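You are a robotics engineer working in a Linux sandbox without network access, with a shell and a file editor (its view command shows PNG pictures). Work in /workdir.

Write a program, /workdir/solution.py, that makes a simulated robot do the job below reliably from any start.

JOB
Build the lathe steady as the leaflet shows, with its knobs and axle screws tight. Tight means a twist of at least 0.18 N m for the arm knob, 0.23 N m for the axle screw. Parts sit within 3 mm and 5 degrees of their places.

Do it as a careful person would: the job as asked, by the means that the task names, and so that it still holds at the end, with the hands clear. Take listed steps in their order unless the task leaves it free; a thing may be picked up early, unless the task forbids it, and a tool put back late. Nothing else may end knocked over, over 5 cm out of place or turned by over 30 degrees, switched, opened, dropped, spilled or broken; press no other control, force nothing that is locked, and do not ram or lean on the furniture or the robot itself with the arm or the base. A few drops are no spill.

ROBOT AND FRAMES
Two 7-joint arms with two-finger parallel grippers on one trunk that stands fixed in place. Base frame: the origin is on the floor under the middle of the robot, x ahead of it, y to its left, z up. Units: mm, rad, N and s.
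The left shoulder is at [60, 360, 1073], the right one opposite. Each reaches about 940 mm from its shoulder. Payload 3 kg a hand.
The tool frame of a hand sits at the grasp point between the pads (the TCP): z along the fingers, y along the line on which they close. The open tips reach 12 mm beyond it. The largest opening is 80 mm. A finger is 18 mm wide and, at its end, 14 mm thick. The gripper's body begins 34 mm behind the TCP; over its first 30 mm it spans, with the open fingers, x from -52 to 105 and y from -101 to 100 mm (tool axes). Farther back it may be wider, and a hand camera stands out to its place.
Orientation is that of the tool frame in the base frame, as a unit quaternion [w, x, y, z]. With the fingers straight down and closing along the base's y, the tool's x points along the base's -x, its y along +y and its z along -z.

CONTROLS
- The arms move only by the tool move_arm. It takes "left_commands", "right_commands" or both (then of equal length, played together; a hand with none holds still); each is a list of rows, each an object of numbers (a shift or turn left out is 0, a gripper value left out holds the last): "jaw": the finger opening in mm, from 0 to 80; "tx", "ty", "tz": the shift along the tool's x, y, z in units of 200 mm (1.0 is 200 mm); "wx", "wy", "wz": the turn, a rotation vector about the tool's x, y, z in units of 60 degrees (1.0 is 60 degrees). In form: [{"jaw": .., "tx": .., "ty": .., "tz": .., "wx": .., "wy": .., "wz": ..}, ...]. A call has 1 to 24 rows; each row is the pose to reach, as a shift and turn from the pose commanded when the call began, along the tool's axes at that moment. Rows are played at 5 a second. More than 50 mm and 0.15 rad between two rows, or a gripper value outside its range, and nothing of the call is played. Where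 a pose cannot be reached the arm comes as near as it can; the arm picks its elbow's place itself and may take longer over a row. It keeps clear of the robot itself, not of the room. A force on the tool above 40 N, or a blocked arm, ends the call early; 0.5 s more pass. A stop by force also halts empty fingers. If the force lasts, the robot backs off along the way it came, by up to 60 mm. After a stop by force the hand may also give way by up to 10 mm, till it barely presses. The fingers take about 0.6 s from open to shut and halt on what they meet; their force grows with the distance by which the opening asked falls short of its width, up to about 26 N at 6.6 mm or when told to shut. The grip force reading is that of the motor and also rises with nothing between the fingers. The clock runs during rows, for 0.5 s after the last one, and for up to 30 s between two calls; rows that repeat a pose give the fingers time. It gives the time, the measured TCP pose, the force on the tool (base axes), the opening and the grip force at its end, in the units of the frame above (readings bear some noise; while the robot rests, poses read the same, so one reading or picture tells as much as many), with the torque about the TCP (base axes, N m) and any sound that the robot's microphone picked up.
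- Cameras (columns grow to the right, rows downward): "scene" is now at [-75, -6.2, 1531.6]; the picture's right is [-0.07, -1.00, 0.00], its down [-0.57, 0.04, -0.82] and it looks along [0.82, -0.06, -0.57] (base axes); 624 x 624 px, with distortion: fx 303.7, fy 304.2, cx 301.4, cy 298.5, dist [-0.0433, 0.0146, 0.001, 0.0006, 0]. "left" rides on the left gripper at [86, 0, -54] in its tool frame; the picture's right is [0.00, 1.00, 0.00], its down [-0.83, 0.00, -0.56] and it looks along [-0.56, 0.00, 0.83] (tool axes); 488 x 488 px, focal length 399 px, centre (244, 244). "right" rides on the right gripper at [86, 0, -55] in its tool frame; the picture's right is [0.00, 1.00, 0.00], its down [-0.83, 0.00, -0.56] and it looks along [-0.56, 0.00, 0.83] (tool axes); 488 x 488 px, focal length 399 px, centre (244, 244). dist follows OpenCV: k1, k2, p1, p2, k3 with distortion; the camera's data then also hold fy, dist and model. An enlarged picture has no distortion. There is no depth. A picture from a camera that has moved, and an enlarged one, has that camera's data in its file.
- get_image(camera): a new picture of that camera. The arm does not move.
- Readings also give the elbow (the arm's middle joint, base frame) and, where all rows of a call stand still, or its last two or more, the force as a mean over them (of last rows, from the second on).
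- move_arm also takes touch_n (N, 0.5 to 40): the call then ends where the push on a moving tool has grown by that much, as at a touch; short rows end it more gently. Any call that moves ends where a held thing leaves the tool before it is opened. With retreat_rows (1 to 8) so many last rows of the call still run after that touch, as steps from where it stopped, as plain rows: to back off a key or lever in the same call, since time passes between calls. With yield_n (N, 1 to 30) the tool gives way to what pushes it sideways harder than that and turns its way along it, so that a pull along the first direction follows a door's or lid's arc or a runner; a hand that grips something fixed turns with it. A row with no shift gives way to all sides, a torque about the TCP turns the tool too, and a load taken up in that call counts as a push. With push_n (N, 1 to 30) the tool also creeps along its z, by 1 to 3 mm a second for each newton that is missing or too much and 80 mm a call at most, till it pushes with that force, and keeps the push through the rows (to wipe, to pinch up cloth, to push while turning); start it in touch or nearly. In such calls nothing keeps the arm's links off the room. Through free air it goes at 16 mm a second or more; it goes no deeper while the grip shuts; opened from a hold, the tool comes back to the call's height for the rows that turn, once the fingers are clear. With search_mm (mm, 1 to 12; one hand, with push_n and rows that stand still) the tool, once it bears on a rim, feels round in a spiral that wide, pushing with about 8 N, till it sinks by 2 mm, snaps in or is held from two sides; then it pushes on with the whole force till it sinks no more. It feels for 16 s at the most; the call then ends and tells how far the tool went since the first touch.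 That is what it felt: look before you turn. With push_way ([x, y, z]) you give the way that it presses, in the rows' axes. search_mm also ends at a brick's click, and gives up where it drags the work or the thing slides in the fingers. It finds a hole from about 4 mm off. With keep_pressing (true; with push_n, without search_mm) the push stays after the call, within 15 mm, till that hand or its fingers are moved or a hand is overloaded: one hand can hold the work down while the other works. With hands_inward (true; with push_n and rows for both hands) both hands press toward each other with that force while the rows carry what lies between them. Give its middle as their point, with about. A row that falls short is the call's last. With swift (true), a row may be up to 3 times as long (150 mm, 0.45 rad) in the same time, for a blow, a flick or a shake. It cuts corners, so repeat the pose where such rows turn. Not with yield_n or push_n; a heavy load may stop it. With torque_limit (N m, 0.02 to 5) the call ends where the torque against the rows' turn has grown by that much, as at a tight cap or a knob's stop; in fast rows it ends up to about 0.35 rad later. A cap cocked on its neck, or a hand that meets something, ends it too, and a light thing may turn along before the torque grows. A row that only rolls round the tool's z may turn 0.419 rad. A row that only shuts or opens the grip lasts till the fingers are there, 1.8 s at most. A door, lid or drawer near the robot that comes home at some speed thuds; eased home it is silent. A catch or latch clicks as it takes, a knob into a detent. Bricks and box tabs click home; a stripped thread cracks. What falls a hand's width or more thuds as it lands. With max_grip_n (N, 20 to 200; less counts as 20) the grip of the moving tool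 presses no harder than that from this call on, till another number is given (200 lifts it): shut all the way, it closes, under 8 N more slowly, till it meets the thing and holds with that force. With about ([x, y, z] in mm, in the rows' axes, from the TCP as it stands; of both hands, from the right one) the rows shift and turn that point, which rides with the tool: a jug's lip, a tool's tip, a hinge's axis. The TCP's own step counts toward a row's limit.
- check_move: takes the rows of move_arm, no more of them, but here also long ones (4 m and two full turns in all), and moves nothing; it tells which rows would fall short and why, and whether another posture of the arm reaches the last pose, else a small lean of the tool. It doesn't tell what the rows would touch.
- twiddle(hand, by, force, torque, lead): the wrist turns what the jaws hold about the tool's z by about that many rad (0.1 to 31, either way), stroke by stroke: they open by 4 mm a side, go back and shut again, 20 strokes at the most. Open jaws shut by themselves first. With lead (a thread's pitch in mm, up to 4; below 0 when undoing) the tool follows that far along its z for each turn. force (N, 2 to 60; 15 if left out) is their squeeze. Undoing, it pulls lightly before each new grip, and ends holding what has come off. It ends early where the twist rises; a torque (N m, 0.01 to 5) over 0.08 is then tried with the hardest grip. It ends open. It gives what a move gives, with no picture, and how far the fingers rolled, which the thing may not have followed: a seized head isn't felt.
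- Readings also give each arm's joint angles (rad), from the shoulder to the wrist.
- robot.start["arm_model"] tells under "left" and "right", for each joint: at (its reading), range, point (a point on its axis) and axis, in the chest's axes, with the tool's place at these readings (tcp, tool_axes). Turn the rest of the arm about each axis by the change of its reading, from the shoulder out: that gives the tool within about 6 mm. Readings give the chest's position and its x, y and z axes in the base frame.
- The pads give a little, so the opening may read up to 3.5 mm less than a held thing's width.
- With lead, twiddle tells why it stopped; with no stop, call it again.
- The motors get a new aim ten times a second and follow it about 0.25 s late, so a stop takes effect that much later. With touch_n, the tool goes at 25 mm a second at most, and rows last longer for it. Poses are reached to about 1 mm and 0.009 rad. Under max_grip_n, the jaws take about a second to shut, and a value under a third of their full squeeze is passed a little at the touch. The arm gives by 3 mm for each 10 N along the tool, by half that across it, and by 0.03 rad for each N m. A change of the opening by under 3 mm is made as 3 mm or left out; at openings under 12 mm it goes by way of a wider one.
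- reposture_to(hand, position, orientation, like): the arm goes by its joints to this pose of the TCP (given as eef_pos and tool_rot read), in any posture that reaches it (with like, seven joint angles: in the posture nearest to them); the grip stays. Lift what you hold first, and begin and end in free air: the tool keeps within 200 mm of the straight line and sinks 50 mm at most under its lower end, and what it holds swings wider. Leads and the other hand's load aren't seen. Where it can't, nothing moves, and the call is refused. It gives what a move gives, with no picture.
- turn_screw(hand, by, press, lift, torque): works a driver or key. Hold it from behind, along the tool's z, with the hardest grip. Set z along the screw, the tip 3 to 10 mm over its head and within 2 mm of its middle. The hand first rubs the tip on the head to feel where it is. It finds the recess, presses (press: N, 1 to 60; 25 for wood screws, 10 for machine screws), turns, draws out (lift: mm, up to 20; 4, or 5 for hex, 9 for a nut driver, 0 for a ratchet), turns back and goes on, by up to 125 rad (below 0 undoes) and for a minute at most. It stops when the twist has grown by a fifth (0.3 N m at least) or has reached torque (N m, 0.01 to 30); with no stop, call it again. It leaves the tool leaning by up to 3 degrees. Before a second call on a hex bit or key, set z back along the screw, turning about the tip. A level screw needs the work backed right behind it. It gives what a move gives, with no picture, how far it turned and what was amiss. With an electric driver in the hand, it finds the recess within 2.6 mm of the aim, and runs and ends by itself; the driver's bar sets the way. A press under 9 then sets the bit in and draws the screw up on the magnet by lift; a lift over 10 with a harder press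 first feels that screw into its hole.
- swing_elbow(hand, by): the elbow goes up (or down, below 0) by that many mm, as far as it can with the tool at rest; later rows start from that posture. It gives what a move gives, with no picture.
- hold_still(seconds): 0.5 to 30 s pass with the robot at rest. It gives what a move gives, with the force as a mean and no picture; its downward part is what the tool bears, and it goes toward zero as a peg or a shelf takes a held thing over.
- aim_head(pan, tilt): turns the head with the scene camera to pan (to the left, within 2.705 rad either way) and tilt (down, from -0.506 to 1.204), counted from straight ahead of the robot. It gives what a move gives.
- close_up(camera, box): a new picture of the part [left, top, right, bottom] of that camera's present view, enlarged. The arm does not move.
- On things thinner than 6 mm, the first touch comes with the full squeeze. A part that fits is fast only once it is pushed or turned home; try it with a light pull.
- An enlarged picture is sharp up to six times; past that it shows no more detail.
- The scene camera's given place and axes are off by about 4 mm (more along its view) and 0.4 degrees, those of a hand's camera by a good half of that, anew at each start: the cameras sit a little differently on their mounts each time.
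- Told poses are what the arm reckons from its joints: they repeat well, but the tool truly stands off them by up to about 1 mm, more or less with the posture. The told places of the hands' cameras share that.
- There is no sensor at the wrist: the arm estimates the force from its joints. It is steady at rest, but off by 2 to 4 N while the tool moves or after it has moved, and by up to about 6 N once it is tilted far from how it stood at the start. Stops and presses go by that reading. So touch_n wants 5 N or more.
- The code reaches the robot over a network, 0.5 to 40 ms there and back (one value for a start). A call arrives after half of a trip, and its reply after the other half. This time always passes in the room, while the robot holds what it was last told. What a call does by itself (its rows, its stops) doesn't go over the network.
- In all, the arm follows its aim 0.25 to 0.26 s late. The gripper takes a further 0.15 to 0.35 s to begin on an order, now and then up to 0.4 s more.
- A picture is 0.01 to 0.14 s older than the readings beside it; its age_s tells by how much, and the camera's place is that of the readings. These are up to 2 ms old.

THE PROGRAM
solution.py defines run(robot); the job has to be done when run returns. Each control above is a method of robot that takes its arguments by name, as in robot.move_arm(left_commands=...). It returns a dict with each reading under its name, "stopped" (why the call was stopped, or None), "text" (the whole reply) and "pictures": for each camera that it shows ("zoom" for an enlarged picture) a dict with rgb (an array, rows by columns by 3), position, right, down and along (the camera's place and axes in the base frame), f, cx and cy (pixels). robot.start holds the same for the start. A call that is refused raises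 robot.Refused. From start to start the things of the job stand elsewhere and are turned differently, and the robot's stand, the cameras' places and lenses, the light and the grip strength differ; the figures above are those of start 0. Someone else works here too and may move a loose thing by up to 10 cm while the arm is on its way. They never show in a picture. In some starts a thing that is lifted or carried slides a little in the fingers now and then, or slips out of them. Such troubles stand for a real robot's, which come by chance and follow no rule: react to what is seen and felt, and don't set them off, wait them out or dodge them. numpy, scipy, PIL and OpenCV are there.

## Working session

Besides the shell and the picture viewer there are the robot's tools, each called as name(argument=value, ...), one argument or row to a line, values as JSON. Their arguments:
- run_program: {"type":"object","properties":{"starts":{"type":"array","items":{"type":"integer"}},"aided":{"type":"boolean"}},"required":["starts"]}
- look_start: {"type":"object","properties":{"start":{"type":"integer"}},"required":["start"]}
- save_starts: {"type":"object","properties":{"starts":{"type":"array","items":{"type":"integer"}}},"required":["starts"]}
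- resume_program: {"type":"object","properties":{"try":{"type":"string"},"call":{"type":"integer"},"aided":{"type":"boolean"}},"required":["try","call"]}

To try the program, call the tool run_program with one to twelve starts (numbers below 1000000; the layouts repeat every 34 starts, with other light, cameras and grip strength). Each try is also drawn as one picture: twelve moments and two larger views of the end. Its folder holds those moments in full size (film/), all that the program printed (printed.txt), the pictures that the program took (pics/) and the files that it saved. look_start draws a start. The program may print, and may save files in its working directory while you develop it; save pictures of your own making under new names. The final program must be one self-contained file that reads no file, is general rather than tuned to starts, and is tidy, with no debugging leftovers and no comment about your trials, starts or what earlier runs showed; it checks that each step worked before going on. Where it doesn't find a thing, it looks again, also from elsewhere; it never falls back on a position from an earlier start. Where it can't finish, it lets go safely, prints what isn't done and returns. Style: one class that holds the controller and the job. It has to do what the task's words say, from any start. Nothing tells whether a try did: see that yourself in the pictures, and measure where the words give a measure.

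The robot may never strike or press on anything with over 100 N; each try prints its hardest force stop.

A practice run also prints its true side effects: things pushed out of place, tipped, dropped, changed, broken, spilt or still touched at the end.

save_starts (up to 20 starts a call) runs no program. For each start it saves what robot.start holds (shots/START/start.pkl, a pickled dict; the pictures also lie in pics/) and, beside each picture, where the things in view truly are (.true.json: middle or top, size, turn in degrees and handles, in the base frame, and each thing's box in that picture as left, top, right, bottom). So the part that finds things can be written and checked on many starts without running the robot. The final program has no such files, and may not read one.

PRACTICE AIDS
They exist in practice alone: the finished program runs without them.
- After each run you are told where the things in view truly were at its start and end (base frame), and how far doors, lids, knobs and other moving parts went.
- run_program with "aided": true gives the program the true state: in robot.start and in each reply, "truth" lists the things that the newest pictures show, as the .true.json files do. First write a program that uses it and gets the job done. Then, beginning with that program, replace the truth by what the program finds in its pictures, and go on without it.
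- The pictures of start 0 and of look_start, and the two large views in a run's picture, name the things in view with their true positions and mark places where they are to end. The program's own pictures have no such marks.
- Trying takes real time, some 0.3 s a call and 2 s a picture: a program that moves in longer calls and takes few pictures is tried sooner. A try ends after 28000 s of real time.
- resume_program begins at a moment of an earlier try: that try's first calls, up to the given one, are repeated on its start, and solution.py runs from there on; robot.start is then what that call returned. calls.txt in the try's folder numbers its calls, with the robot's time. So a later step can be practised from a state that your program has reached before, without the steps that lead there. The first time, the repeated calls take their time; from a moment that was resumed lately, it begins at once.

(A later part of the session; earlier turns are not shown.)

run_program(
  starts=[0,12,14,16],
  aided=true,
)

```text
start 0: the program ran to its end; ended at 1525 s after 974 calls; force stops 0; side effects: none; picture: runs/024_start0/film.png
truly, at the start (base frame, mm): steady ring middle [755.0, -50.0, 772.0], turned -90.0 degrees; steady foot middle [804.0, 264.0, 764.0], turned 89.0 degrees; slotted arm middle [629.0, 373.0, 752.0], turned 88.0 degrees; clamp washer middle [592.0, 214.0, 750.0], turned 93.0 degrees; brass axle middle [751.0, -444.0, 764.0], turned -178.0 degrees; steady wheel middle [608.0, -292.0, 758.0], turned 27.0 degrees; slotted arm middle [695.0, 275.0, 755.0], turned -90.0 degrees; clamp washer middle [900.0, 260.0, 753.0], turned -52.0 degrees; brass axle middle [831.0, -323.0, 764.0], turned 82.0 degrees; steady wheel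 middle [719.0, -496.0, 749.0], turned 165.0 degrees; slotted arm middle [755.0, 275.0, 755.0], turned -90.0 degrees; clamp washer middle [811.0, 132.0, 753.0], turned -50.0 degrees; brass axle middle [826.0, -280.0, 764.0], turned -69.0 degrees; steady wheel middle [736.0, -310.0, 758.0], turned -134.0 degrees; arm knob middle [882.0, 332.0, 760.0], turned -11.0 degrees; axle screw middle [790.0, -481.0, 746.0], turned 155.0 degrees
truly, at the end (base frame, mm): steady ring middle [709.0, -34.0, 772.0], turned -63.0 degrees; steady foot middle [652.0, 74.0, 782.0], turned 27.0 degrees; slotted arm middle [755.0, -123.0, 773.0], turned -62.0 degrees; clamp washer middle [592.0, 214.0, 750.0], turned 93.0 degrees; brass axle middle [751.0, -444.0, 764.0], turned -178.0 degrees; steady wheel middle [608.0, -292.0, 758.0], turned 27.0 degrees; slotted arm middle [628.0, -41.0, 773.0], turned 177.0 degrees; clamp washer middle [900.0, 260.0, 753.0], turned -52.0 degrees; brass axle middle [831.0, -323.0, 764.0], turned 82.0 degrees; steady wheel middle [719.0, -496.0, 749.0], turned 165.0 degrees; slotted arm middle [759.0, 26.0, 773.0], turned 57.0 degrees; clamp washer middle [811.0, 132.0, 753.0], turned -50.0 degrees; brass axle middle [826.0, -280.0, 764.0], turned -69.0 degrees; steady wheel middle [736.0, -310.0, 758.0], turned -134.0 degrees; arm knob middle [882.0, 332.0, 760.0], turned -11.0 degrees; axle screw middle [790.0, -481.0, 746.0], turned 155.0 degrees
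Setback: the foot would not go on its seat
Setback: the ring is not where it was
Setback: no arm is in sight
Setback: no arm is in sight
Setback: no arm is in sight
Setback: no arm is in sight
Setback: no arm is in sight
Setback: no arm is in sight
Giving up: too many setbacks
Not done: washer 1 is not mounted; washer 2 is not mounted; washer 3 is not mounted; knob 1 is not mounted; knob 2 is not mounted; knob 3 is not mounted; axle 1 is not mounted; axle 2 is not mounted; axle 3 is not mounted; wheel 1 is not mounted; wheel 2 is not mounted; wheel 3 is not mounted; screw 1 is not mounted; screw 2 is not mounted; screw 3 is not mounted

start 12: the program ran to its end; ended at 753 s after 356 calls; force stops 0; side effects: none; picture: runs/024_start12/film.png
truly, at the start (base frame, mm): steady ring middle [755.0, -51.0, 772.0], turned -90.0 degrees; steady foot middle [815.0, 275.0, 764.0], turned -90.0 degrees; slotted arm middle [635.0, 275.0, 755.0], turned -90.0 degrees; clamp washer middle [878.0, 123.0, 753.0], turned 47.0 degrees; brass axle middle [828.0, -309.0, 764.0], turned 136.0 degrees; steady wheel middle [625.0, -280.0, 758.0], turned -59.0 degrees; slotted arm middle [695.0, 275.0, 755.0], turned -90.0 degrees; clamp washer middle [601.0, 91.0, 753.0], turned -165.0 degrees; brass axle middle [668.0, -492.0, 755.0], turned -144.0 degrees; steady wheel middle [705.0, -272.0, 758.0], turned -90.0 degrees; slotted arm middle [830.0, 388.0, 751.0], turned 27.0 degrees; clamp washer middle [787.0, 156.0, 753.0], turned -111.0 degrees; brass axle middle [661.0, -369.0, 764.0], turned -161.0 degrees; steady wheel middle [775.0, -300.0, 758.0], turned -62.0 degrees; arm knob middle [756.0, 267.0, 760.0], turned -142.0 degrees; axle screw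 middle [723.0, -436.0, 755.0], turned 28.0 degrees
truly, at the end (base frame, mm): steady ring middle [681.0, 55.0, 772.0], turned -128.0 degrees; steady foot middle [755.0, 151.0, 782.0], turned -38.0 degrees; slotted arm middle [616.0, -29.0, 773.0], turned -128.0 degrees; clamp washer middle [878.0, 123.0, 753.0], turned 47.0 degrees; brass axle middle [828.0, -309.0, 764.0], turned 136.0 degrees; steady wheel middle [625.0, -280.0, 758.0], turned -59.0 degrees; slotted arm middle [759.0, 33.0, 773.0], turned -9.0 degrees; clamp washer middle [609.0, -37.0, 783.0], turned 43.0 degrees; brass axle middle [668.0, -492.0, 755.0], turned -144.0 degrees; steady wheel middle [705.0, -272.0, 758.0], turned -90.0 degrees; slotted arm middle [639.0, 127.0, 773.0], turned 112.0 degrees; brass axle middle [661.0, -369.0, 764.0], turned -162.0 degrees; steady wheel middle [775.0, -300.0, 758.0], turned -63.0 degrees; arm knob middle [776.0, 31.0, 799.0], turned 112.0 degrees; axle screw middle [723.0, -436.0, 755.0], turned 28.0 degrees; arm knob middle [751.0, 207.0, 760.0], turned -56.0 degrees
Setback: the knob did not draw tight
Setback: the knob did not draw tight
Setback: the ring is not where it was
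Setback: the ring is not where it was
Setback: the ring is not where it was
Setback: the ring is not where it was
Giving up: too many setbacks
Not done: washer 2 is not mounted; washer 3 is not mounted; knob 1 is not mounted; knob 3 is not mounted; axle 1 is not mounted; axle 2 is not mounted; axle 3 is not mounted; wheel 1 is not mounted; wheel 2 is not mounted; wheel 3 is not mounted; screw 1 is not mounted; screw 2 is not mounted; screw 3 is not mounted

start 14: the program ran to its end; ended at 926 s after 476 calls; force stops 0; side effects: none; picture: runs/024_start14/film.png
truly, at the start (base frame, mm): steady ring middle [755.0, -50.0, 772.0], turned -90.0 degrees; steady foot middle [814.0, 173.0, 764.0], turned 78.0 degrees; slotted arm middle [626.0, 357.0, 754.0], turned 79.0 degrees; clamp washer middle [604.0, 119.0, 753.0], turned -173.0 degrees; brass axle middle [797.0, -395.0, 764.0], turned -171.0 degrees; steady wheel middle [629.0, -301.0, 758.0], turned 128.0 degrees; slotted arm middle [701.0, 292.0, 755.0], turned 103.0 degrees; clamp washer middle [722.0, 134.0, 753.0], turned -150.0 degrees; brass axle middle [853.0, -482.0, 748.0], turned -25.0 degrees; steady wheel middle [705.0, -272.0, 758.0], turned -90.0 degrees; slotted arm middle [755.0, 275.0, 755.0], turned -90.0 degrees; clamp washer middle [597.0, 33.0, 752.0], turned -18.0 degrees; brass axle middle [811.0, -476.0, 748.0], turned -5.0 degrees; steady wheel middle [764.0, -302.0, 758.0], turned 1.0 degrees; arm knob middle [825.0, 372.0, 751.0], turned 144.0 degrees; axle screw middle [618.0, -377.0, 755.0], turned 109.0 degrees
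truly, at the end (base frame, mm): steady ring middle [687.0, 61.0, 772.0], turned -139.0 degrees; steady foot middle [779.0, 141.0, 782.0], turned -49.0 degrees; slotted arm middle [615.0, -2.0, 773.0], turned -139.0 degrees; clamp washer middle [599.0, -15.0, 783.0], turned 173.0 degrees; brass axle middle [797.0, -395.0, 764.0], turned -171.0 degrees; steady wheel middle [629.0, -301.0, 758.0], turned 128.0 degrees; slotted arm middle [660.0, 141.0, 773.0], turned 101.0 degrees; clamp washer middle [770.0, 196.0, 753.0], turned -110.0 degrees; brass axle middle [853.0, -482.0, 748.0], turned -25.0 degrees; steady wheel middle [705.0, -272.0, 758.0], turned -90.0 degrees; slotted arm middle [760.0, 25.0, 773.0], turned -20.0 degrees; clamp washer middle [635.0, 194.0, 753.0], turned 123.0 degrees; brass axle middle [811.0, -476.0, 748.0], turned -5.0 degrees; steady wheel middle [764.0, -302.0, 758.0], turned 1.0 degrees; arm knob middle [825.0, 372.0, 751.0], turned 144.0 degrees; axle screw middle [618.0, -377.0, 755.0], turned 109.0 degrees
Setback: the foot would not go on its seat
Setback: the ring is not where it was
Setback: the ring is not where it was
Setback: the ring is not where it was
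Setback: the ring is not where it was
Setback: the ring is not where it was
Setback: the ring is not where it was
Giving up: too many setbacks
Not done: washer 2 is not mounted; washer 3 is not mounted; knob 1 is not mounted; knob 3 is not mounted; axle 1 is not mounted; axle 2 is not mounted; axle 3 is not mounted; wheel 1 is not mounted; wheel 2 is not mounted; wheel 3 is not mounted; screw 1 is not mounted; screw 2 is not mounted; screw 3 is not mounted

start 16: the program ran to its end; ended at 539 s after 274 calls; force stops 0; side effects: none; picture: runs/024_start16/film.png
truly, at the start (base frame, mm): steady ring middle [755.0, -50.0, 772.0], turned -90.0 degrees; steady foot middle [811.0, 254.0, 764.0], turned -82.0 degrees; slotted arm middle [693.0, 395.0, 746.0], turned 4.0 degrees; clamp washer middle [821.0, 153.0, 753.0], turned -108.0 degrees; brass axle middle [816.0, -414.0, 764.0], turned 28.0 degrees; steady wheel middle [645.0, -463.0, 754.0], turned -142.0 degrees; slotted arm middle [695.0, 275.0, 755.0], turned -90.0 degrees; clamp washer middle [773.0, 164.0, 753.0], turned -76.0 degrees; brass axle middle [854.0, -268.0, 764.0], turned -155.0 degrees; steady wheel middle [717.0, -300.0, 758.0], turned 44.0 degrees; slotted arm middle [755.0, 275.0, 755.0], turned -90.0 degrees; clamp washer middle [592.0, 292.0, 750.0], turned 5.0 degrees; brass axle middle [703.0, -477.0, 755.0], turned 176.0 degrees; steady wheel middle [763.0, -503.0, 749.0], turned -53.0 degrees; arm knob middle [860.0, 277.0, 760.0], turned -89.0 degrees; axle screw middle [855.0, -459.0, 750.0], turned -107.0 degrees
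truly, at the end (base frame, mm): steady ring middle [712.0, -36.0, 772.0], turned -66.0 degrees; steady foot middle [662.0, 74.0, 782.0], turned 24.0 degrees; slotted arm middle [753.0, -126.0, 773.0], turned -66.0 degrees; clamp washer middle [821.0, 153.0, 753.0], turned -108.0 degrees; brass axle middle [816.0, -414.0, 764.0], turned 28.0 degrees; steady wheel middle [645.0, -463.0, 754.0], turned -142.0 degrees; slotted arm middle [631.0, -39.0, 773.0], turned 174.0 degrees; clamp washer middle [778.0, 37.0, 783.0], turned -112.0 degrees; brass axle middle [854.0, -268.0, 764.0], turned -155.0 degrees; steady wheel middle [717.0, -300.0, 758.0], turned 44.0 degrees; slotted arm middle [768.0, 22.0, 773.0], turned 54.0 degrees; clamp washer middle [591.0, 292.0, 750.0], turned 5.0 degrees; brass axle middle [703.0, -477.0, 755.0], turned 176.0 degrees; steady wheel middle [763.0, -503.0, 749.0], turned -53.0 degrees; arm knob middle [860.0, 277.0, 760.0], turned -89.0 degrees; axle screw middle [854.0, -459.0, 750.0], turned -174.0 degrees
Setback: the ring is not where it was
Setback: the knob did not draw tight
Not done: washer 1 is not mounted; washer 3 is not mounted; knob 1 is not mounted; knob 3 is not mounted; axle 1 is not mounted; axle 2 is not mounted; axle 3 is not mounted; wheel 1 is not mounted; wheel 2 is not mounted; wheel 3 is not mounted; screw 1 is not mounted; screw 2 is not mounted; screw 3 is not mounted
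```

```bash
cd /workdir; cut -c1-330 runs/024_start16/log.txt
```

```text
   0    0.0 >get_bearings
   0    0.0  >seek_ring
   4    9.4  >calibrate right
  10   24.6  >calibrate left
  48   69.6  fit get_bearings d [ 0.36  2.   -0.  ] r [-0.  0.  0.] match 0.88/2876
  48   69.6  fit fit_key d [0.66 0.86 0.29] r [ 1.4 -1.6  0. ] match 0.91/362
  48   69.6  fit fit_key d [0.1  0.19 0.24] r [ 0.  -0.1  0. ] match 0.91/363
  48   69.6  stock: ring [754.7 -63.9 749.7] tilt0.0>0 yaw-90.1 key [ 865.6 -338.5  752.2] tilt2.2>-138 yaw90.0 missing {}
  48   69.6      arm [695 275 756] t0 m1.00; [693 395 747] t0 m0.97; [755 275 756] t0 m0.93;
  48   69.6      foot [810 253 765] t0 m0.97;
  48   69.6      wheel [ 718 -299  758] t0 m0.96; [ 645 -461  755] t18 m0.86; [ 764 -502  749] t0 m0.85;
  48   69.6      axle [ 816 -413  765] t0 m0.88; [ 854 -267  765] t0 m0.87; [ 703 -476  756] t0 m0.87;
  48   69.6      screw [ 667 -307  756] t79 m0.82; [ 630 -269  756] t79 m0.79; [ 855 -457  752] t95 m0.78;
  48   69.6      knob [877 169 761] t0 m0.89; [859 276 761] t0 m0.87; [631 193 761] t0 m0.74;
  48   69.6      washer [821 152 754] t0 m0.99; [773 163 754] t0 m0.98; [591 291 751] t27 m0.92;
  48   69.6 >add foot
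  48   69.6  >slide_ring [719.7 -48.9 749.7] tilt0.0>0 yaw-63.1
  52  102.2   fit see_ring d [-0.06  0.98  0.  ] r [-0.  -0.   0.2] match 0.67/506
  55  107.4   lower left off [-0.28  0.33 -0.46] rot 0.2 F [-1.3, -1.1, 1.9] str 669
  56  109.2   shut 56.4
  60  116.1   fit see_ring d [ 1.92 -4.17 -0.  ] r [-0.  -0.  -1.5] match 0.45/523
  60  116.1   !! slide_ring RuntimeError('the ring is not where it was')
  60  116.1 >regroup
  74  136.5  fit regroup d [ 2.1  -3.34  0.  ] r [ 0.   0.  -4.8] match 0.87/2499
  74  136.5  stock: ring [722.9 -54.5 749.7] tilt0.0>-23 yaw-68.8 key [ 865.6 -338.5  752.2] tilt2.2>-138 yaw90.0 missing {}
  74  136.5      arm [695 275 756] t0 m1.00; [693 395 747] t0 m0.97; [755 275 756] t0 m0.93;
  74  136.5      foot [810 253 765] t0 m0.97;
  74  136.5      wheel [ 645 -461  755] t18 m0.86; [ 764 -502  749] t0 m0.85; [ 717 -299  758] t0 m0.99;
  74  136.5      axle [ 816 -413  765] t0 m0.88; [ 703 -476  756] t0 m0.87; [ 853 -267  765] t0 m0.87;
  74  136.5      screw [ 855 -457  752] t95 m0.78; [ 666 -306  757] t77 m0.85; [ 628 -269  756] t80 m0.78;
  74  136.5      knob [859 276 761] t0 m0.87; [876 170 761] t0 m0.87; [630 194 761] t0 m0.82;
  74  136.5      washer [591 291 751] t27 m0.92; [820 153 754] t0 m0.98; [772 164 754] t0 m0.98;
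  74  136.5 >add foot
  74  136.5  >slide_ring [719.7 -48.9 749.7] tilt0.0>0 yaw-63.1
  78  149.2   fit see_ring d [ 0.07 -0.7   0.01] r [-0.   0.   0.1] match 0.85/506
  81  154.1   lower left off [0.46 0.45 0.23] rot 0.2 F [0.0, 0.0, 1.4] str 648
  82  155.9   shut 54.9
  86  162.8   fit see_ring d [-0.49 -0.53  0.02] r [-0.  0.  0.] match 0.78/523
  86  162.8  <plan PLAN idx 0 cost 3.6 | foot [810.5 253.4 749.7] tilt0.0>167 yaw97.7 m0.97 | pick left [813.2 233.6 770.7] yaw-82 lean0>-12 g(0, 0)[20.  0. 21.] open44 | put left [677.6  78.2 788.7] yaw26 lean0>-101 g(0, 0)[20.  0. 21.] open44 
  88  165.7   seen foot [811.5 253.9 749.7] tilt0.0>102 yaw97.7 m0.99 d [1.04 0.51 0.01]
  91  170.6   lower left off [0.23 0.4  0.54] rot 0.3 F [0.7, -1.3, 1.2] str 683
  92  172.4   shut 27.6
  93  174.5  <pick True 
  93  174.5  >mount 0
  95  178.5   fit see_held d [-0.52 -0.01  0.05] r [ 0.  -0.1 -0.2] match 0.95/385
  96  178.5   fit see_ring d [ 0.05 -0.11  0.02] r [-0.  -0.  -1.1] match 0.93/210
  96  178.5   fit mount d [0. 0. 0.] r [0. 0. 0.] match 0.00/0
  99  182.9    * move_arm {'touch_n': 8.0} [679.9  78.2 804.6] yaw25 lean0>-77 F [-0.2, -1.7, 1.3] Tz -0.02 w 27.6 stopped in row 7 (left hand): the force on the tool changed by as much as was asked; the commanded pose now li 
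  99  182.9    lower left off [ 0.27 -0.35 15.9 ] rot 0.3 F [-0.2, -1.7, 1.3] str 597
 100  187.2    * move_arm {'push_n': 15, 'search_mm': 3} [678.3  78.5 788.4] yaw26 lean0>-65 F [0.2, -1.9, 2.1] Tz 0.05 w 27.6 stopped in row 3 (left hand): it sank and bears again, or is held from two sides; the commanded pose is now th ['the left tool went since the first touch: [-1.8, 0.4, -16.1]']
 100  187.2   <insert True 
 103  190.6    fit see_ring d [ 0.43  0.45 -0.02] r [-0.  -0.   0.8] match 0.75/557
 103  190.6    fit confirm d [ 0.13 -0.01 -0.04] r [ 0.  -0.   0.2] match 0.97/321
 103  190.6 >add arm
 103  190.6  <plan PLAN idx 1 cost 5.4 | arm [755.2 274.5 749.7] tilt0.0>-168 yaw-90.0 m0.93 | pick left [755.2 274.5 766.4] yaw-90 lean0>11 g(0, 0)[ 0.   0.  16.7] open44 | put left [768.1  21.6 784.4] yaw55 lean0>-45 g(0, 0)[ 0.   0.  16.7] open44 
 105  195.1   seen arm [755.2 275.  749.7] tilt0.0>89 yaw-90.2 m0.99 d [0.02 0.43 0.01]
 108  200.2   lower left off [ 0.18 -0.06 -0.46] rot 0.2 F [0.2, -0.3, 1.9] str 620
 109  202.0   shut 27.0
 110  204.1  <pick True 
 110  204.1  >mount 1
 111  205.5   * swing_elbow {'by': 300} [755.1 274.3 821.6] yaw-90 lean0>90 F [0.7, -1.1, 1.3] Tz 0.17 w 27.0 None ['left hand out of reach, approached as far as the arm can: row 1']
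 113  210.6   fit see_held d [-0.29  0.08 -0.6 ] r [-0.  -0.4  0.1] match 0.90/329
 114  210.6   fit see_ring d [-0.43 -0.13  0.01] r [ 0.   0.  -0.1] match 0.87/222
 114  210.6   fit mount d [0. 0. 0.] r [0. 0. 0.] match 0.00/0
 117  218.2    lower left off [ 0.54 -0.58 -0.11] rot 0.2 F [-1.9, 0.2, 5.0] str 701
 117  218.2   <insert True 
 120  221.6    fit see_ring d [-0.07 -0.61 -0.01] r [ 0.   0.  -0.1] match 0.92/627
 120  221.6    fit confirm d [ 0.04 -0.03 -0.04] r [-0.  0.  0.] match 0.97/312
 120  221.6 >add arm
 120  221.6  <plan PLAN idx 2 cost 4.7 | arm [694.6 274.6 749.7] tilt0.0>-26 yaw-90.1 m1.00 | pick left [694.6 274.6 766.4] yaw-90 lean0>153 g(0, 0)[ 0.   0.  16.7] open44 | put left [632.1 -44.9 784.4] yaw175 lean0>143 g(0, 0)[ 0.   0.  16.7] open44 
 122  227.0   seen arm [695.3 274.6 749.7] tilt0.0>69 yaw-90.2 m0.99 d [ 0.67  0.04 -0.  ]
 125  232.1   lower left off [-0.22 -0.42  0.04] rot 0.4 F [-1.1, -0.8, 1.0] str 561
 126  233.4   shut 27.0
 127  235.5  <pick True 
 127  235.5  >mount 2
 129  239.0   fit see_held d [ 0.08  0.08 -0.12] r [-0.  -0.1  0. ] match 0.94/332
 130  239.0   fit see_ring d [ 0.52  0.24 -0.  ] r [ 0.   0.  -0.2] match 0.88/204
 130  239.0   fit mount d [0. 0. 0.] r [0. 0. 0.] match 0.00/0
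 133  246.6    lower left off [-0.17 -0.19  0.23] rot 0.4 F [0.3, -1.3, 3.1] str 618
 133  246.6   <insert True 
 136  250.0    fit see_ring d [-0.27 -0.64  0.05] r [ 0.   0.  -0.2] match 0.82/593
 136  250.0    fit confirm d [ 0.   -0.05  0.05] r [ 0.  0. -0.] match 0.98/312
 136  250.0 >add arm
 136  250.0  <plan PLAN idx None cost 14.2 | arm [693.  394.9 740.7] tilt0.0>-161 yaw4.2 m0.97 | pick left [713.9 396.4 756.5] yaw4 lean26>-175 g(-27, 0)[21.   0.  15.8] open44 | put left [683.5 156.2 767.5] yaw29 lean27>-150 g(-27, 0)[21.   0.  15.8] open44 
 139  257.4   seen arm [693.8 394.6 740.6] tilt0.0>2 yaw4.2 m0.95 d [ 0.84 -0.33 -0.  ]
 142  262.4   lower left off [0.06 0.11 0.55] rot 0.6 F [0.9, 0.7, 1.7] str 677
 143  263.9   shut 27.0
 144  266.0  <pick True 
 146  268.1   fit see_held d [-0.04  0.04  0.36] r [-0.  -0.2 -0.2] match 0.90/396
 149  273.1   lower left off [-0.27 -0.1   0.59] rot 0.4 F [-0.2, -0.2, 0.9] str 648
 151  276.5  <plan PLAN idx 0 cost 8.3 | arm [665.  145.4 750. ] tilt0.4>68 yaw30.2 m0.97 | pick right [651.2 137.5 766.8] yaw30 lean0>-111 g(0, 0)[-16.    0.   16.7] open36 | put right [ 749.7 -115.7  784.4] yaw-64 lean0>138 g(0, 0)[-16.    0.   16.7] open44 
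 154  283.4   seen arm [665.3 146.6 749.7] tilt0.0>29 yaw30.1 m0.99 d [ 0.3   1.15 -0.34]
 154  283.4  <pick False 
 154  283.4  <plan PLAN idx 0 cost 9.0 | arm [665.3 146.6 749.7] tilt0.0>29 yaw30.1 m0.97 | pick right [651.5 138.6 767.9] yaw30 lean0>-150 g(0, 0)[-16.    0.   18.2] open36 | put right [ 749.7 -115.7  785.9] yaw-64 lean0>138 g(0, 0)[-16.    0.   18.2] open44 
 156  284.8   seen arm [665.1 146.5 749.7] tilt0.0>27 yaw30.0 m0.99 d [-0.24 -0.12 -0.  ]
 159  289.6   lower right off [-0.03 -0.26 -0.06] rot 0.5 F [0.3, -0.8, 0.2] str 692
 160  290.8   shut 26.7
 161  292.9  <pick True 
 161  292.9  >mount 0
 163  296.4   fit see_held d [ 0.14 -0.08  0.58] r [0.  0.4 0. ] match 0.93/249
 164  296.4   fit see_ring d [-0.34  3.33 -0.08] r [0.  0.  0.4] match 0.87/219
 164  296.4   fit mount d [ 0.06 -0.03  0.  ] r [0. 0. 0.] match 0.97/25
 167  304.2    lower right off [-0.19  0.26 -0.73] rot 0.4 F [1.7, -0.5, 1.8] str 649
 167  304.2   <insert True 
 170  307.6    fit see_ring d [-0.24  1.03 -0.01] r [ 0.   0.  -0.2] match 0.78/563
 170  307.6    fit confirm d [-0.    0.05 -0.04] r [ 0.  0. -0.] match 0.99/280
 170  307.6 >add washer
 170  307.6  <plan PLAN idx 1 cost 4.7 | washer [772.2 164.  749.7] tilt0.0>-94 yaw-0.7 m0.98 | pick left [772.2 164.  763.2] yaw-15 lean0>53 g(0, 0)[ 0.   0.  13.5] open42 | put left [777.2  38.6 793.2] yaw-49 lean0>139 g(0, 0)[ 0.   0.  13.5] open42 
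 173  314.2   seen washer [772.5 163.6 749.7] tilt0.0>146 yaw-2.1 m1.00 d [ 0.37 -0.43  0.  ]
 176  319.3   lower left off [-0.54  0.    0.44] rot 0.6 F [0.4, -1.7, 2.8] str 659
 177  320.6   shut 24.8
 178  322.7  <pick True 
 178  322.7  >mount 1
 180  324.7   fit see_held d [-0.38  0.07 -0.54] r [-0.   0.2 -0. ] match 0.91/118
 181  324.7   fit see_ring d [ 0.62 -2.17  0.04] r [-0.  -0.  -0.4] match 0.69/434
 181  324.7   fit mount d [-0.49 -0.81  0.  ] r [ 0. -0.  0.] match 0.94/130
 184  330.8    lower left off [-0.18  0.38  0.75] rot 0.5 F [-1.8, -0.2, 6.1] str 702
 184  330.8   <insert True 
 187  334.4    fit see_ring d [-0.02 -1.55  0.03] r [0.  0.  0.5] match 0.72/583
 187  334.4    fit confirm d [0.23 0.24 0.04] r [-0.  -0.   0.7] match 0.97/84
 187  334.4 >add knob
 187  334.4  <plan PLAN idx 1 cost 5.3 | knob [630.2 193.9 749.7] tilt0.0>-60 yaw69.3 m0.82 | pick left [630.2 193.9 768.7] yaw-50 lean0>53 g(0, 0)[ 0.  0. 19.] open44 | put left [777.6  35.  807.7] yaw-64 lean0>136 g(0, 0)[ 0.  0. 19.] open44 
 189  337.0   seen knob [631.1 193.4 749.7] tilt0.0>105 yaw68.8 m0.90 d [ 0.93 -0.47 -0.  ]
 192  341.9   lower left off [ 0.56 -0.22  0.15] rot 0.4 F [-0.7, -0.5, 2.0] str 516
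 193  343.2   shut 27.0
 194  345.3  <pick True 
 194  345.3  >mount 1
 196  347.3   fit see_held d [0.46 0.04 0.29] r [-0.  -0.5  0.1] match 0.73/117
 197  347.3   fit see_ring d [ 0.45 -0.08  0.02] r [0.  0.  0.1] match 0.75/628
 197  347.3   fit mount d [0.06 0.08 0.  ] r [ 0. -0. -0.] match 0.92/200
 200  351.3    lower left off [ 0.93  0.13 -0.62] rot 0.1 F [-2.7, 0.5, 4.0] str 703
 200  351.3   <insert True 
 201  353.8   * move_arm {'push_n': 5} [779.3  35.1 813.2] yaw136 lean0>41 F [-3.1, 3.6, 6.9] Tz 0.23 w 27.0 None 
 204  357.6    fit see_ring d [1.25 0.17 0.01] r [ 0.   0.  -0.4] match 0.75/734
 204  357.6    fit confirm d [-0.12 -0.07 -0.01] r [-0.   0.   0.1] match 0.80/95
 204  357.6 >tighten_knob 1
 207  364.3  fit see_ring d [-0.29 -0.56 -0.01] r [-0.   0.  -0.2] match 0.75/591
 207  364.3  fit <genexpr> d [ 0.28  0.53 -0.48] r [-0.   0.   0.4] match 0.92/95
 207  364.3  fit <genexpr> d [-0.84 -0.5  -2.67] r [ 0.  -0.   0.4] match 0.25/91
 207  364.3  fit <genexpr> d [-0.41  0.17 -1.66] r [-0.  -0.   9.1] match 0.34/92
 210  369.5  lower left off [-0.05 -0.35  0.06] rot 0.4 F [0.8, -0.2, 2.4] str 704
 211  371.3  shut 27.0
 216  380.1  shut 27.0
 221  390.7  shut 27.0
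 226  400.0  shut 27.0
 227  401.8  * move_arm {'torque_limit': 0.17} [779.8  34.9 809. ] yaw-90 lean0>0 F [-1.6, -1.7, -0.5] Tz 0.12 w 27.0 stopped in row 7 (left hand): the torque grew by the amount asked; the commanded pose is now the measured one 
 228  452.6  * twiddle {'by': 12.0, 'torque': 0.3, 'lead': 1.0} [779.6  35.2 808.8] yaw-58 lean0>72 F [-0.4, -1.4, -0.4] Tz 0.01 w 42.2 None ['fingers rolled: 12.008', 'strokes: 6']
 230  456.2  !! tighten_knob RuntimeError('the knob did not draw tight')
 230  456.2 >regroup
 249  478.2  fit regroup d [-0.74  2.3   0.  ] r [-0.   0.   0.1] match 0.80/4494
 249  478.2  stock: ring [719.8 -49.2 749.7] tilt0.0>-31 yaw-64.5 key [ 865.6 -338.5  752.2] tilt2.2>-138 yaw90.0 missing {}
 249  478.2      arm
 249  478.2      foot
 249  478.2      wheel [ 645 -461  755] t18 m0.86; [ 764 -502  749] t0 m0.85; [ 717 -299  758] t0 m0.97;
 249  478.2      axle [ 816 -413  765] t0 m0.88; [ 703 -476  756] t0 m0.87; [ 854 -267  765] t0 m0.90;
 249  478.2      screw [ 855 -457  752] t95 m0.78; [ 666 -307  756] t79 m0.84; [ 629 -269  756] t79 m0.76;
 249  478.2      knob [859 276 761] t0 m0.88; [876 169 761] t0 m0.87;
 249  478.2      washer [591 292 751] t26 m0.93; [820 152 754] t0 m0.98;
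 249  478.2 >tighten_knob 1
 253  491.8  fit see_ring d [ 0.31 -1.25 -0.01] r [0. 0. 0.] match 0.68/570
 253  491.8  fit <genexpr> d [ 0.56  0.73 -3.01] r [-0.   0.  -7.1] match 0.37/91
 253  491.8  fit <genexpr> d [-0.06  0.06 -0.23] r [ 0.  -0.  -1.9] match 0.19/96
 253  491.8  fit <genexpr> d [ 0.32  0.67 -4.58] r [-0.  0.  5.] match 0.96/91
 256  497.1  lower left off [-0.33  0.42  1.27] rot 0.5 F [-1.1, -0.3, 0.8] str 703
 257  498.6  shut 27.0
 262  507.9  shut 27.0
 267  517.6  shut 27.0
 268  518.9  * move_arm {'torque_limit': 0.17} [778.6  35.4 809. ] yaw-34 lean0>-62 F [-2.5, 1.7, 1.6] Tz 0.18 w 27.0 stopped in row 4 (left hand): the torque grew by the amount asked; the commanded pose is now the measured one 
 269  530.6  * twiddle {'by': 12.0, 'torque': 0.3, 'lead': 1.0} [778.2  36.  809.1] yaw-39 lean0>-109 F [0.0, -0.1, 0.9] Tz 0.06 w 42.2 the twist at the wrist rose to the torque asked for ['fingers rolled: 0.035', 'strokes: 2']
 272  534.1  fit see_ring d [-2.63  2.1  -0.  ] r [-0.   0.  -1.3] match 0.62/631
 272  534.1 >wind_up
 274  539.0 END undone ['washer 1 is not mounted', 'washer 3 is not mounted', 'knob 1 is not mounted', 'knob 3 is not mounted', 'axle 1 is not mounted', 'axle 2 is not mounted', 'axle 3 is not mounted', 'wheel 1 is not mounted', 'wheel 2 is not mounted', 'wheel 3 is not mounted', 'screw 1 is not mounted', 'screw 2 is not mounted
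```

```bash
cd /workdir; grep -v -E "^ +[0-9]+ +[0-9.]+ +(arm|foot|wheel|axle|screw|knob|washer)( \[|$)" runs/024_start0/log.txt | cut -c1-300 | head -130
```

```text
   0    0.0 >get_bearings
   0    0.0  >seek_ring
   4    9.3  >calibrate right
  10   24.5  >calibrate left
  48   69.3  fit get_bearings d [ 0.54  0.94 -0.  ] r [-0.   0.  -0.1] match 0.87/2901
  48   69.3  fit fit_key d [0.37 0.74 0.25] r [ 1.6 -1.5 -0. ] match 0.91/364
  48   69.3  fit fit_key d [-0.1   0.09  0.33] r [-0.  -0.1 -0. ] match 0.92/366
  48   69.3  stock: ring [754.7 -64.  749. ] tilt0.0>0 yaw-89.9 key [ 865.8 -339.7  751.5] tilt2.2>-134 yaw90.0 missing {'knob': 1}
  48   69.3 >add foot
  48   69.3  >slide_ring [719.7 -49.  749. ] tilt0.0>0 yaw-62.9
  52  109.7   fit see_ring d [-0.87  1.29 -0.03] r [-0.  -0.   0.3] match 0.62/520
  55  114.7   lower left off [ 0.11  0.74 -0.13] rot 0.3 F [0.1, 0.2, -0.1] str 669
  56  116.7   shut 56.7
  60  123.6   fit see_ring d [ 1.67 -4.15 -0.  ] r [-0.  -0.  -1.4] match 0.48/518
  60  123.6  <plan PLAN idx 0 cost 4.3 | foot [804.6 262.6 749. ] tilt0.0>163 yaw-91.0 m0.98 | pick left [804.3 242.6 775. ] yaw-90 lean0>-16 g(0, 0)[20.  0. 26.] open44 | put left [685.6  75.1 792.9] yaw24 lean0>-32 g(0, 0)[20.  0. 26.] open44 
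  62  126.5   seen foot [803.7 263.5 749. ] tilt0.0>98 yaw-90.9 m1.00 d [-0.88  0.88  0.01]
  66  132.8   lower left off [ 0.39  0.07 -0.46] rot 0.3 F [-0.6, 0.7, -0.7] str 670
  67  134.1   shut 27.5
  68  136.2  <pick True 
  68  136.2  >mount 0
  70  140.3   fit see_held d [-0.29  0.01 -0.4 ] r [ 0.  -0.1 -0.1] match 0.97/423
  71  140.3   fit see_ring d [ 1.02 -0.15  0.01] r [ 0.  -0.  -0.1] match 0.67/243
  71  140.3   fit mount d [0. 0. 0.] r [0. 0. 0.] match 0.00/0
  74  144.8    * move_arm {'touch_n': 8.0} [686.8  74.7 808.7] yaw24 lean0>102 F [0.2, 0.4, -1.1] Tz 0.03 w 27.5 stopped in row 7 (left hand): the force on the tool changed by as much as was asked; the commanded pose now li 
  74  144.8    lower left off [ 0.08 -0.21 16.21] rot 0.2 F [0.2, 0.4, -1.1] str 605
  75  161.9    * move_arm {'push_n': 15, 'search_mm': 3} [683.9  74.5 807.8] yaw23 lean0>-44 F [-0.1, -2.5, 7.3] Tz 0.14 w 27.5 None ['the left tool went since the first touch: [-3.0, -0.2, -0.9]']
  75  161.9   <insert False 
  78  163.8   fit see_held d [ 0.11  0.06 -0.95] r [0.  0.2 0.1] match 0.98/420
  79  163.8   fit see_ring d [0.05 0.49 0.01] r [ 0. -0.  0.] match 0.64/274
  79  163.8   fit mount d [0. 0. 0.] r [0. 0. 0.] match 0.00/0
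  82  168.3    * move_arm {'touch_n': 8.0} [687.1  75.  807.7] yaw24 lean0>-14 F [-0.4, 0.6, 1.0] Tz 0.05 w 27.5 stopped in row 6 (left hand): the force on the tool changed by as much as was asked; the commanded pose now li 
  82  168.3    lower left off [ 0.33 -0.37 16.08] rot 0.2 F [-0.4, 0.6, 1.0] str 604
  83  185.4    * move_arm {'push_n': 15, 'search_mm': 3} [687.2  71.6 807.6] yaw23 lean0>53 F [2.3, -0.2, 6.4] Tz 0.08 w 27.5 None ['the left tool went since the first touch: [-0.2, -3.4, 0.0]']
  83  185.4   <insert False 
  86  187.2   fit see_held d [-0.06 -0.    0.04] r [ 0.  -0.1  0. ] match 0.97/420
  87  187.2   fit see_ring d [-0.02 -0.05 -0.01] r [-0.  0.  0.] match 0.60/274
  87  187.2   fit mount d [0. 0. 0.] r [0. 0. 0.] match 0.00/0
  90  191.8    * move_arm {'touch_n': 8.0} [687.3  75.2 807.6] yaw24 lean0>53 F [0.3, 0.3, -1.2] Tz 0.08 w 27.5 stopped in row 7 (left hand): the force on the tool changed by as much as was asked; the commanded pose now li 
  90  191.8    lower left off [ 0.56 -0.12 15.99] rot 0.1 F [0.3, 0.3, -1.2] str 605
  91  208.9    * move_arm {'push_n': 15, 'search_mm': 3} [684.1  74.9 807.7] yaw23 lean0>-56 F [-0.6, -2.2, 6.6] Tz 0.08 w 27.5 None ['the left tool went since the first touch: [-2.9, -0.4, 0.0]']
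  91  208.9   <insert False 
  91  208.9   !! mount RuntimeError('the foot would not go on its seat')
  91  208.9 >regroup
  94  215.2   fit see_held d [ 0.08 -0.05  0.17] r [-0.   0.3  0. ] match 0.94/422
  97  220.2   lower left off [-0.51  0.2   0.19] rot 0.3 F [0.7, 0.7, -1.2] str 670
 121  243.2  fit regroup d [ 0.12 -1.1   0.  ] r [-0.   0.  -3.3] match 0.87/2939
 121  243.2  stock: ring [724.3 -55.9 748.9] tilt0.0>99 yaw-68.9 key [ 865.8 -339.7  751.5] tilt2.2>-134 yaw90.0 missing {}
 121  243.2 >add foot
 121  243.2  >slide_ring [719.7 -49.  749. ] tilt0.0>0 yaw-62.9
 125  270.4   fit see_ring d [-0.53  1.81 -0.02] r [ 0.  -0.   0.3] match 0.65/516
 128  275.3   lower left off [ 0.07 -0.54 -0.31] rot 0.3 F [0.2, -0.1, -0.1] str 648
 129  277.3   shut 55.1
 133  284.2   fit see_ring d [-1.13 -0.15 -0.  ] r [-0. -0.  0.] match 0.72/514
 133  284.2  <plan PLAN idx 0 cost 5.2 | foot [803.3 263.2 749. ] tilt0.0>169 yaw-91.0 m0.96 | pick left [803.  243.2 775. ] yaw-90 lean0>-10 g(0, 0)[20.  0. 26.] open40 | put left [641.3  61.4 792.9] yaw-153 lean0>-21 g(0, 0)[20.  0. 26.] open44 
 135  287.1   seen foot [803.4 264.  749. ] tilt0.0>90 yaw-91.0 m1.00 d [0.09 0.8  0.  ]
 138  292.2   lower left off [-0.97  0.41  0.15] rot 0.2 F [1.5, 0.0, -0.1] str 670
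 139  293.5   shut 27.5
 140  295.6  <pick True 
 140  295.6  >mount 0
 142  298.4   fit see_held d [-0.47  0.04  0.41] r [-0.  -0.1  0.2] match 0.93/427
 143  298.4   fit see_ring d [1.51 0.25 0.01] r [-0.   0.   0.7] match 0.91/239
 143  298.4   fit mount d [0. 0. 0.] r [0. 0. 0.] match 0.00/0
 146  302.9    * move_arm {'touch_n': 8.0} [642.3  60.5 809.1] yaw-152 lean0>103 F [0.1, 1.2, 0.0] Tz 0.03 w 27.5 stopped in row 7 (left hand): the force on the tool changed by as much as was asked; the commanded pose now li 
 146  302.9    lower left off [ 0.36 -0.35 15.81] rot 0.2 F [0.1, 1.2, 0.0] str 570
 147  307.5    * move_arm {'push_n': 15, 'search_mm': 3} [643.   61.8 792.8] yaw-153 lean0>-20 F [1.4, -0.2, 0.6] Tz 0.14 w 27.5 stopped in row 3 (left hand): it sank and bears again, or is held from two sides; the commanded pose is now th ['the left tool went since the first touch: [0.8, 1.3, -16.2
 147  307.5   <insert True 
 150  310.9    fit see_ring d [-0.04 -0.07 -0.02] r [-0.   0.  -0.7] match 0.90/569
 150  310.9    fit confirm d [-0.08 -0.   -0.06] r [ 0.  -0.  -0.1] match 0.98/312
 150  310.9 >add arm
 150  310.9  <plan PLAN idx 1 cost 5.4 | arm [755.6 273.8 749. ] tilt0.0>-173 yaw-89.8 m0.96 | pick left [755.6 273.8 765.7] yaw-89 lean0>6 g(0, 0)[ 0.   0.  16.7] open44 | put left [768.6  23.3 783.6] yaw56 lean0>-97 g(0, 0)[ 0.   0.  16.7] open44 
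 151  312.5   * swing_elbow {'by': 300} [643.1  61.8 847.7] yaw-153 lean0>-13 F [0.6, 0.3, -1.0] Tz 0.01 w 43.5 None ['left hand out of reach, approached as far as the arm can: row 1']
 153  315.4   seen arm [755.3 274.7 749. ] tilt0.0>101 yaw-89.6 m0.99 d [-0.3   0.92  0.  ]
 156  320.4   lower left off [ 0.34 -0.1  -0.06] rot 0.2 F [-0.7, 0.5, -0.7] str 620
 157  322.2   shut 27.3
 158  324.4  <pick True 
 158  324.4  >mount 1
 159  325.7   * swing_elbow {'by': 300} [755.6 275.1 821.6] yaw-89 lean0>-71 F [0.5, 0.6, 0.2] Tz -0.02 w 27.3 None ['left hand out of reach, approached as far as the arm can: row 1']
 161  330.8   fit see_held d [ 0.24  0.08 -0.21] r [-0.  -0.1  0.2] match 0.91/350
 162  330.8   fit see_ring d [-0.44 -1.26  0.02] r [ 0.  0. -0.] match 0.95/214
 162  330.8   fit mount d [0. 0. 0.] r [0. 0. 0.] match 0.00/0
 165  338.4    * move_arm {'touch_n': 8.0} [769.1  21.5 787.3] yaw56 lean0>-88 F [0.2, 1.4, 0.8] Tz 0.09 w 27.3 stopped in row 22 (left hand): the force on the tool changed by as much as was asked; the commanded pose now l 
 165  338.4    lower left off [ 0.71 -0.62  3.89] rot 0.2 F [0.2, 1.4, 0.8] str 701
 166  348.9    * move_arm {'push_n': 10, 'search_mm': 3} [760.1  25.6 783. ] yaw56 lean0>-106 F [2.0, -5.5, 7.5] Tz 0.23 w 27.3 None ['the left tool went since the first touch: [-9.1, 4.0, -4.1]']
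 166  348.9   <insert True 
 169  352.6    fit see_ring d [-1.44 -1.18 -0.01] r [ 0.  -0.   1.6] match 0.32/615
 169  352.6    !! confirm RuntimeError('the ring is not where it was')
 169  352.6 >regroup
 189  378.2  fit regroup d [-6.21  4.94  0.  ] r [-0.  -0.   0.9] match 0.78/3745
 189  378.2  stock: ring [714.  -45.7 748.9] tilt0.0>-76 yaw-62.6 key [ 865.8 -339.7  751.5] tilt2.2>-134 yaw90.0 missing {}
 189  378.2 >add arm
 189  378.2  <plan PLAN idx 2 cost 4.7 | arm [694.2 273.3 749. ] tilt0.0>18 yaw-90.0 m1.00 | pick left [694.2 273.3 765.7] yaw-89 lean0>-161 g(0, 0)[ 0.   0.  16.7] open44 | put left [627.1 -41.8 783.6] yaw177 lean0>103 g(0, 0)[ 0.   0.  16.7] open44 
 193  406.1   seen arm [695.2 274.8 749. ] tilt0.0>-94 yaw-89.8 m0.99 d [0.94 1.51 0.  ]
 196  411.1   lower left off [ 0.55  0.07 -0.46] rot 0.4 F [-0.2, 0.6, -0.6] str 561
 197  412.6   shut 27.3
 198  414.8  <pick True 
 198  414.8  >mount 2
 199  415.9   * swing_elbow {'by': 300} [695.8 275.7 820.4] yaw-89 lean0>0 F [1.4, 0.8, -1.5] Tz 0.06 w 27.3 None ['left hand out of reach, approached as far as the arm can: row 1']
 201  419.7   fit see_held d [ 0.    0.02 -0.57] r [-0.  0. -0.] match 0.92/348
 202  419.7   fit see_ring d [ 0.63  0.83 -0.01] r [0.  0.  0.2] match 0.83/220
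 202  419.7   fit mount d [0. 0. 0.] r [0. 0. 0.] match 0.00/0
 205  427.3    lower left off [ 0.1   0.01 -0.04] rot 0.2 F [-0.2, 0.6, 1.9] str 612
 205  427.3   <insert True 
 208  430.7    fit see_ring d [-0.08 -0.38  0.05] r [ 0.   0.  -0.1] match 0.91/618
 208  430.7    fit confirm d [0.15 0.04 0.05] r [-0.  0. -0.] match 0.98/311
 208  430.7 >add arm
 208  430.7  <plan PLAN idx None cost 7.4 | arm [628.2 370.4 746.9] tilt6.9>90 yaw88.3 m0.82 | pick left [628.3 374.4 759.9] yaw88 lean24>-91 g(-18, 0)[ 2.4  0.  13.4] open44 | put left [635.  166.9 764.4] yaw-90 lean18>89 g(-18, 0)[ 2.4  0.  13.4] open44 
 211  440.2   seen arm [629.4 372.5 746.6] tilt6.5>94 yaw88.4 m0.85 d [ 1.08  2.09 -0.31]
 214  445.4   lower left off [-0.29 -0.02  0.27] rot 0.1 F [-0.2, 0.6, -1.0] str 516
 215  447.2   shut 27.3
 216  449.3  <pick True 
 219  455.9   fit see_held d [ 0.06 -0.01  0.09] r [-0.  -0.3 -0.1] match 0.95/347
 222  460.9   lower left off [ 0.15 -0.73 -0.23] rot 0.2 F [-1.0, 1.1, -1.1] str 556
 224  464.3  <plan PLAN idx 0 cost 4.4 | arm [635.2 168.6 749.1] tilt0.1>-57 yaw-89.9 m0.82 | pick right [635.2 152.6 765.8] yaw90 lean0>122 g(0, 180)[16.   0.  16.7] open44 | put right [ 762.1 -136.6  783.7] yaw117 lean0>134 g(0, 180)[16.   0.  16.7] open44 
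 225  465.9   * swing_elbow {'by': 300} [635.1 166.2 819.4] yaw-90 lean18>90 F [0.0, -0.3, -1.4] Tz 0.11 w 44.3 None ['left hand out of reach, approached as far as the arm can: row 1']
 228  473.4   seen arm [635.1 168.4 749. ] tilt0.0>19 yaw-90.2 m0.98 d [-0.03 -0.16 -0.13]
 231  478.4   lower right off [-0.68  0.38 -0.05] rot 0.4 F [-1.3, 0.0, -1.0] str 689
 232  480.2   shut 27.3
 233  482.4  <pick True 
 233  482.4  >mount 0
 236  485.8   fit see_held d [ 0.04 -0.11  0.13] r [0.  0.3 0.3] match 0.96/228
 237  485.8   fit see_ring d [ 0.04  0.39 -0.02] r [ 0.   0.  -0.2] match 0.72/364
 237  485.8   fit mount d [ 0.2  0.1 -0. ] r [0. 0. 0.] match 0.55/9
 240  493.5    lower right off [ 0.29 -0.42 -0.2 ] rot 0.5 F [-0.4, 0.9, 0.8] str 654
 240  493.5   <insert True 
 243  496.9    fit see_ring d [-0.08 -0.95 -0.02] r [0.  0.  0.4] match 0.70/770
 243  496.9    fit confirm d [ 0.01 -0.02 -0.03] r [-0.  -0.   0.1] match 0.98/276
 243  496.9 >add arm
 277  535.5  stock: ring [714.5 -45.8 748.9] tilt0.0>-43 yaw-62.3 key [ 865.8 -339.7  751.5] tilt2.2>-134 yaw90.0 missing {}
 313  608.4  stock: ring [714.5 -45.8 748.9] tilt0.0>-43 yaw-62.3 key [ 865.8 -339.7  751.5] tilt2.2>-134 yaw90.0 missing {}
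 316  619.3  * swing_elbow {'by': 300} [ 499.8  418.8 1041.1] yaw0 lean0>-134 F [-0.6, -0.4, -0.3] Tz 0.16 w 79.9 None ['left hand out of reach, approached as far as the arm can: row 1']
```

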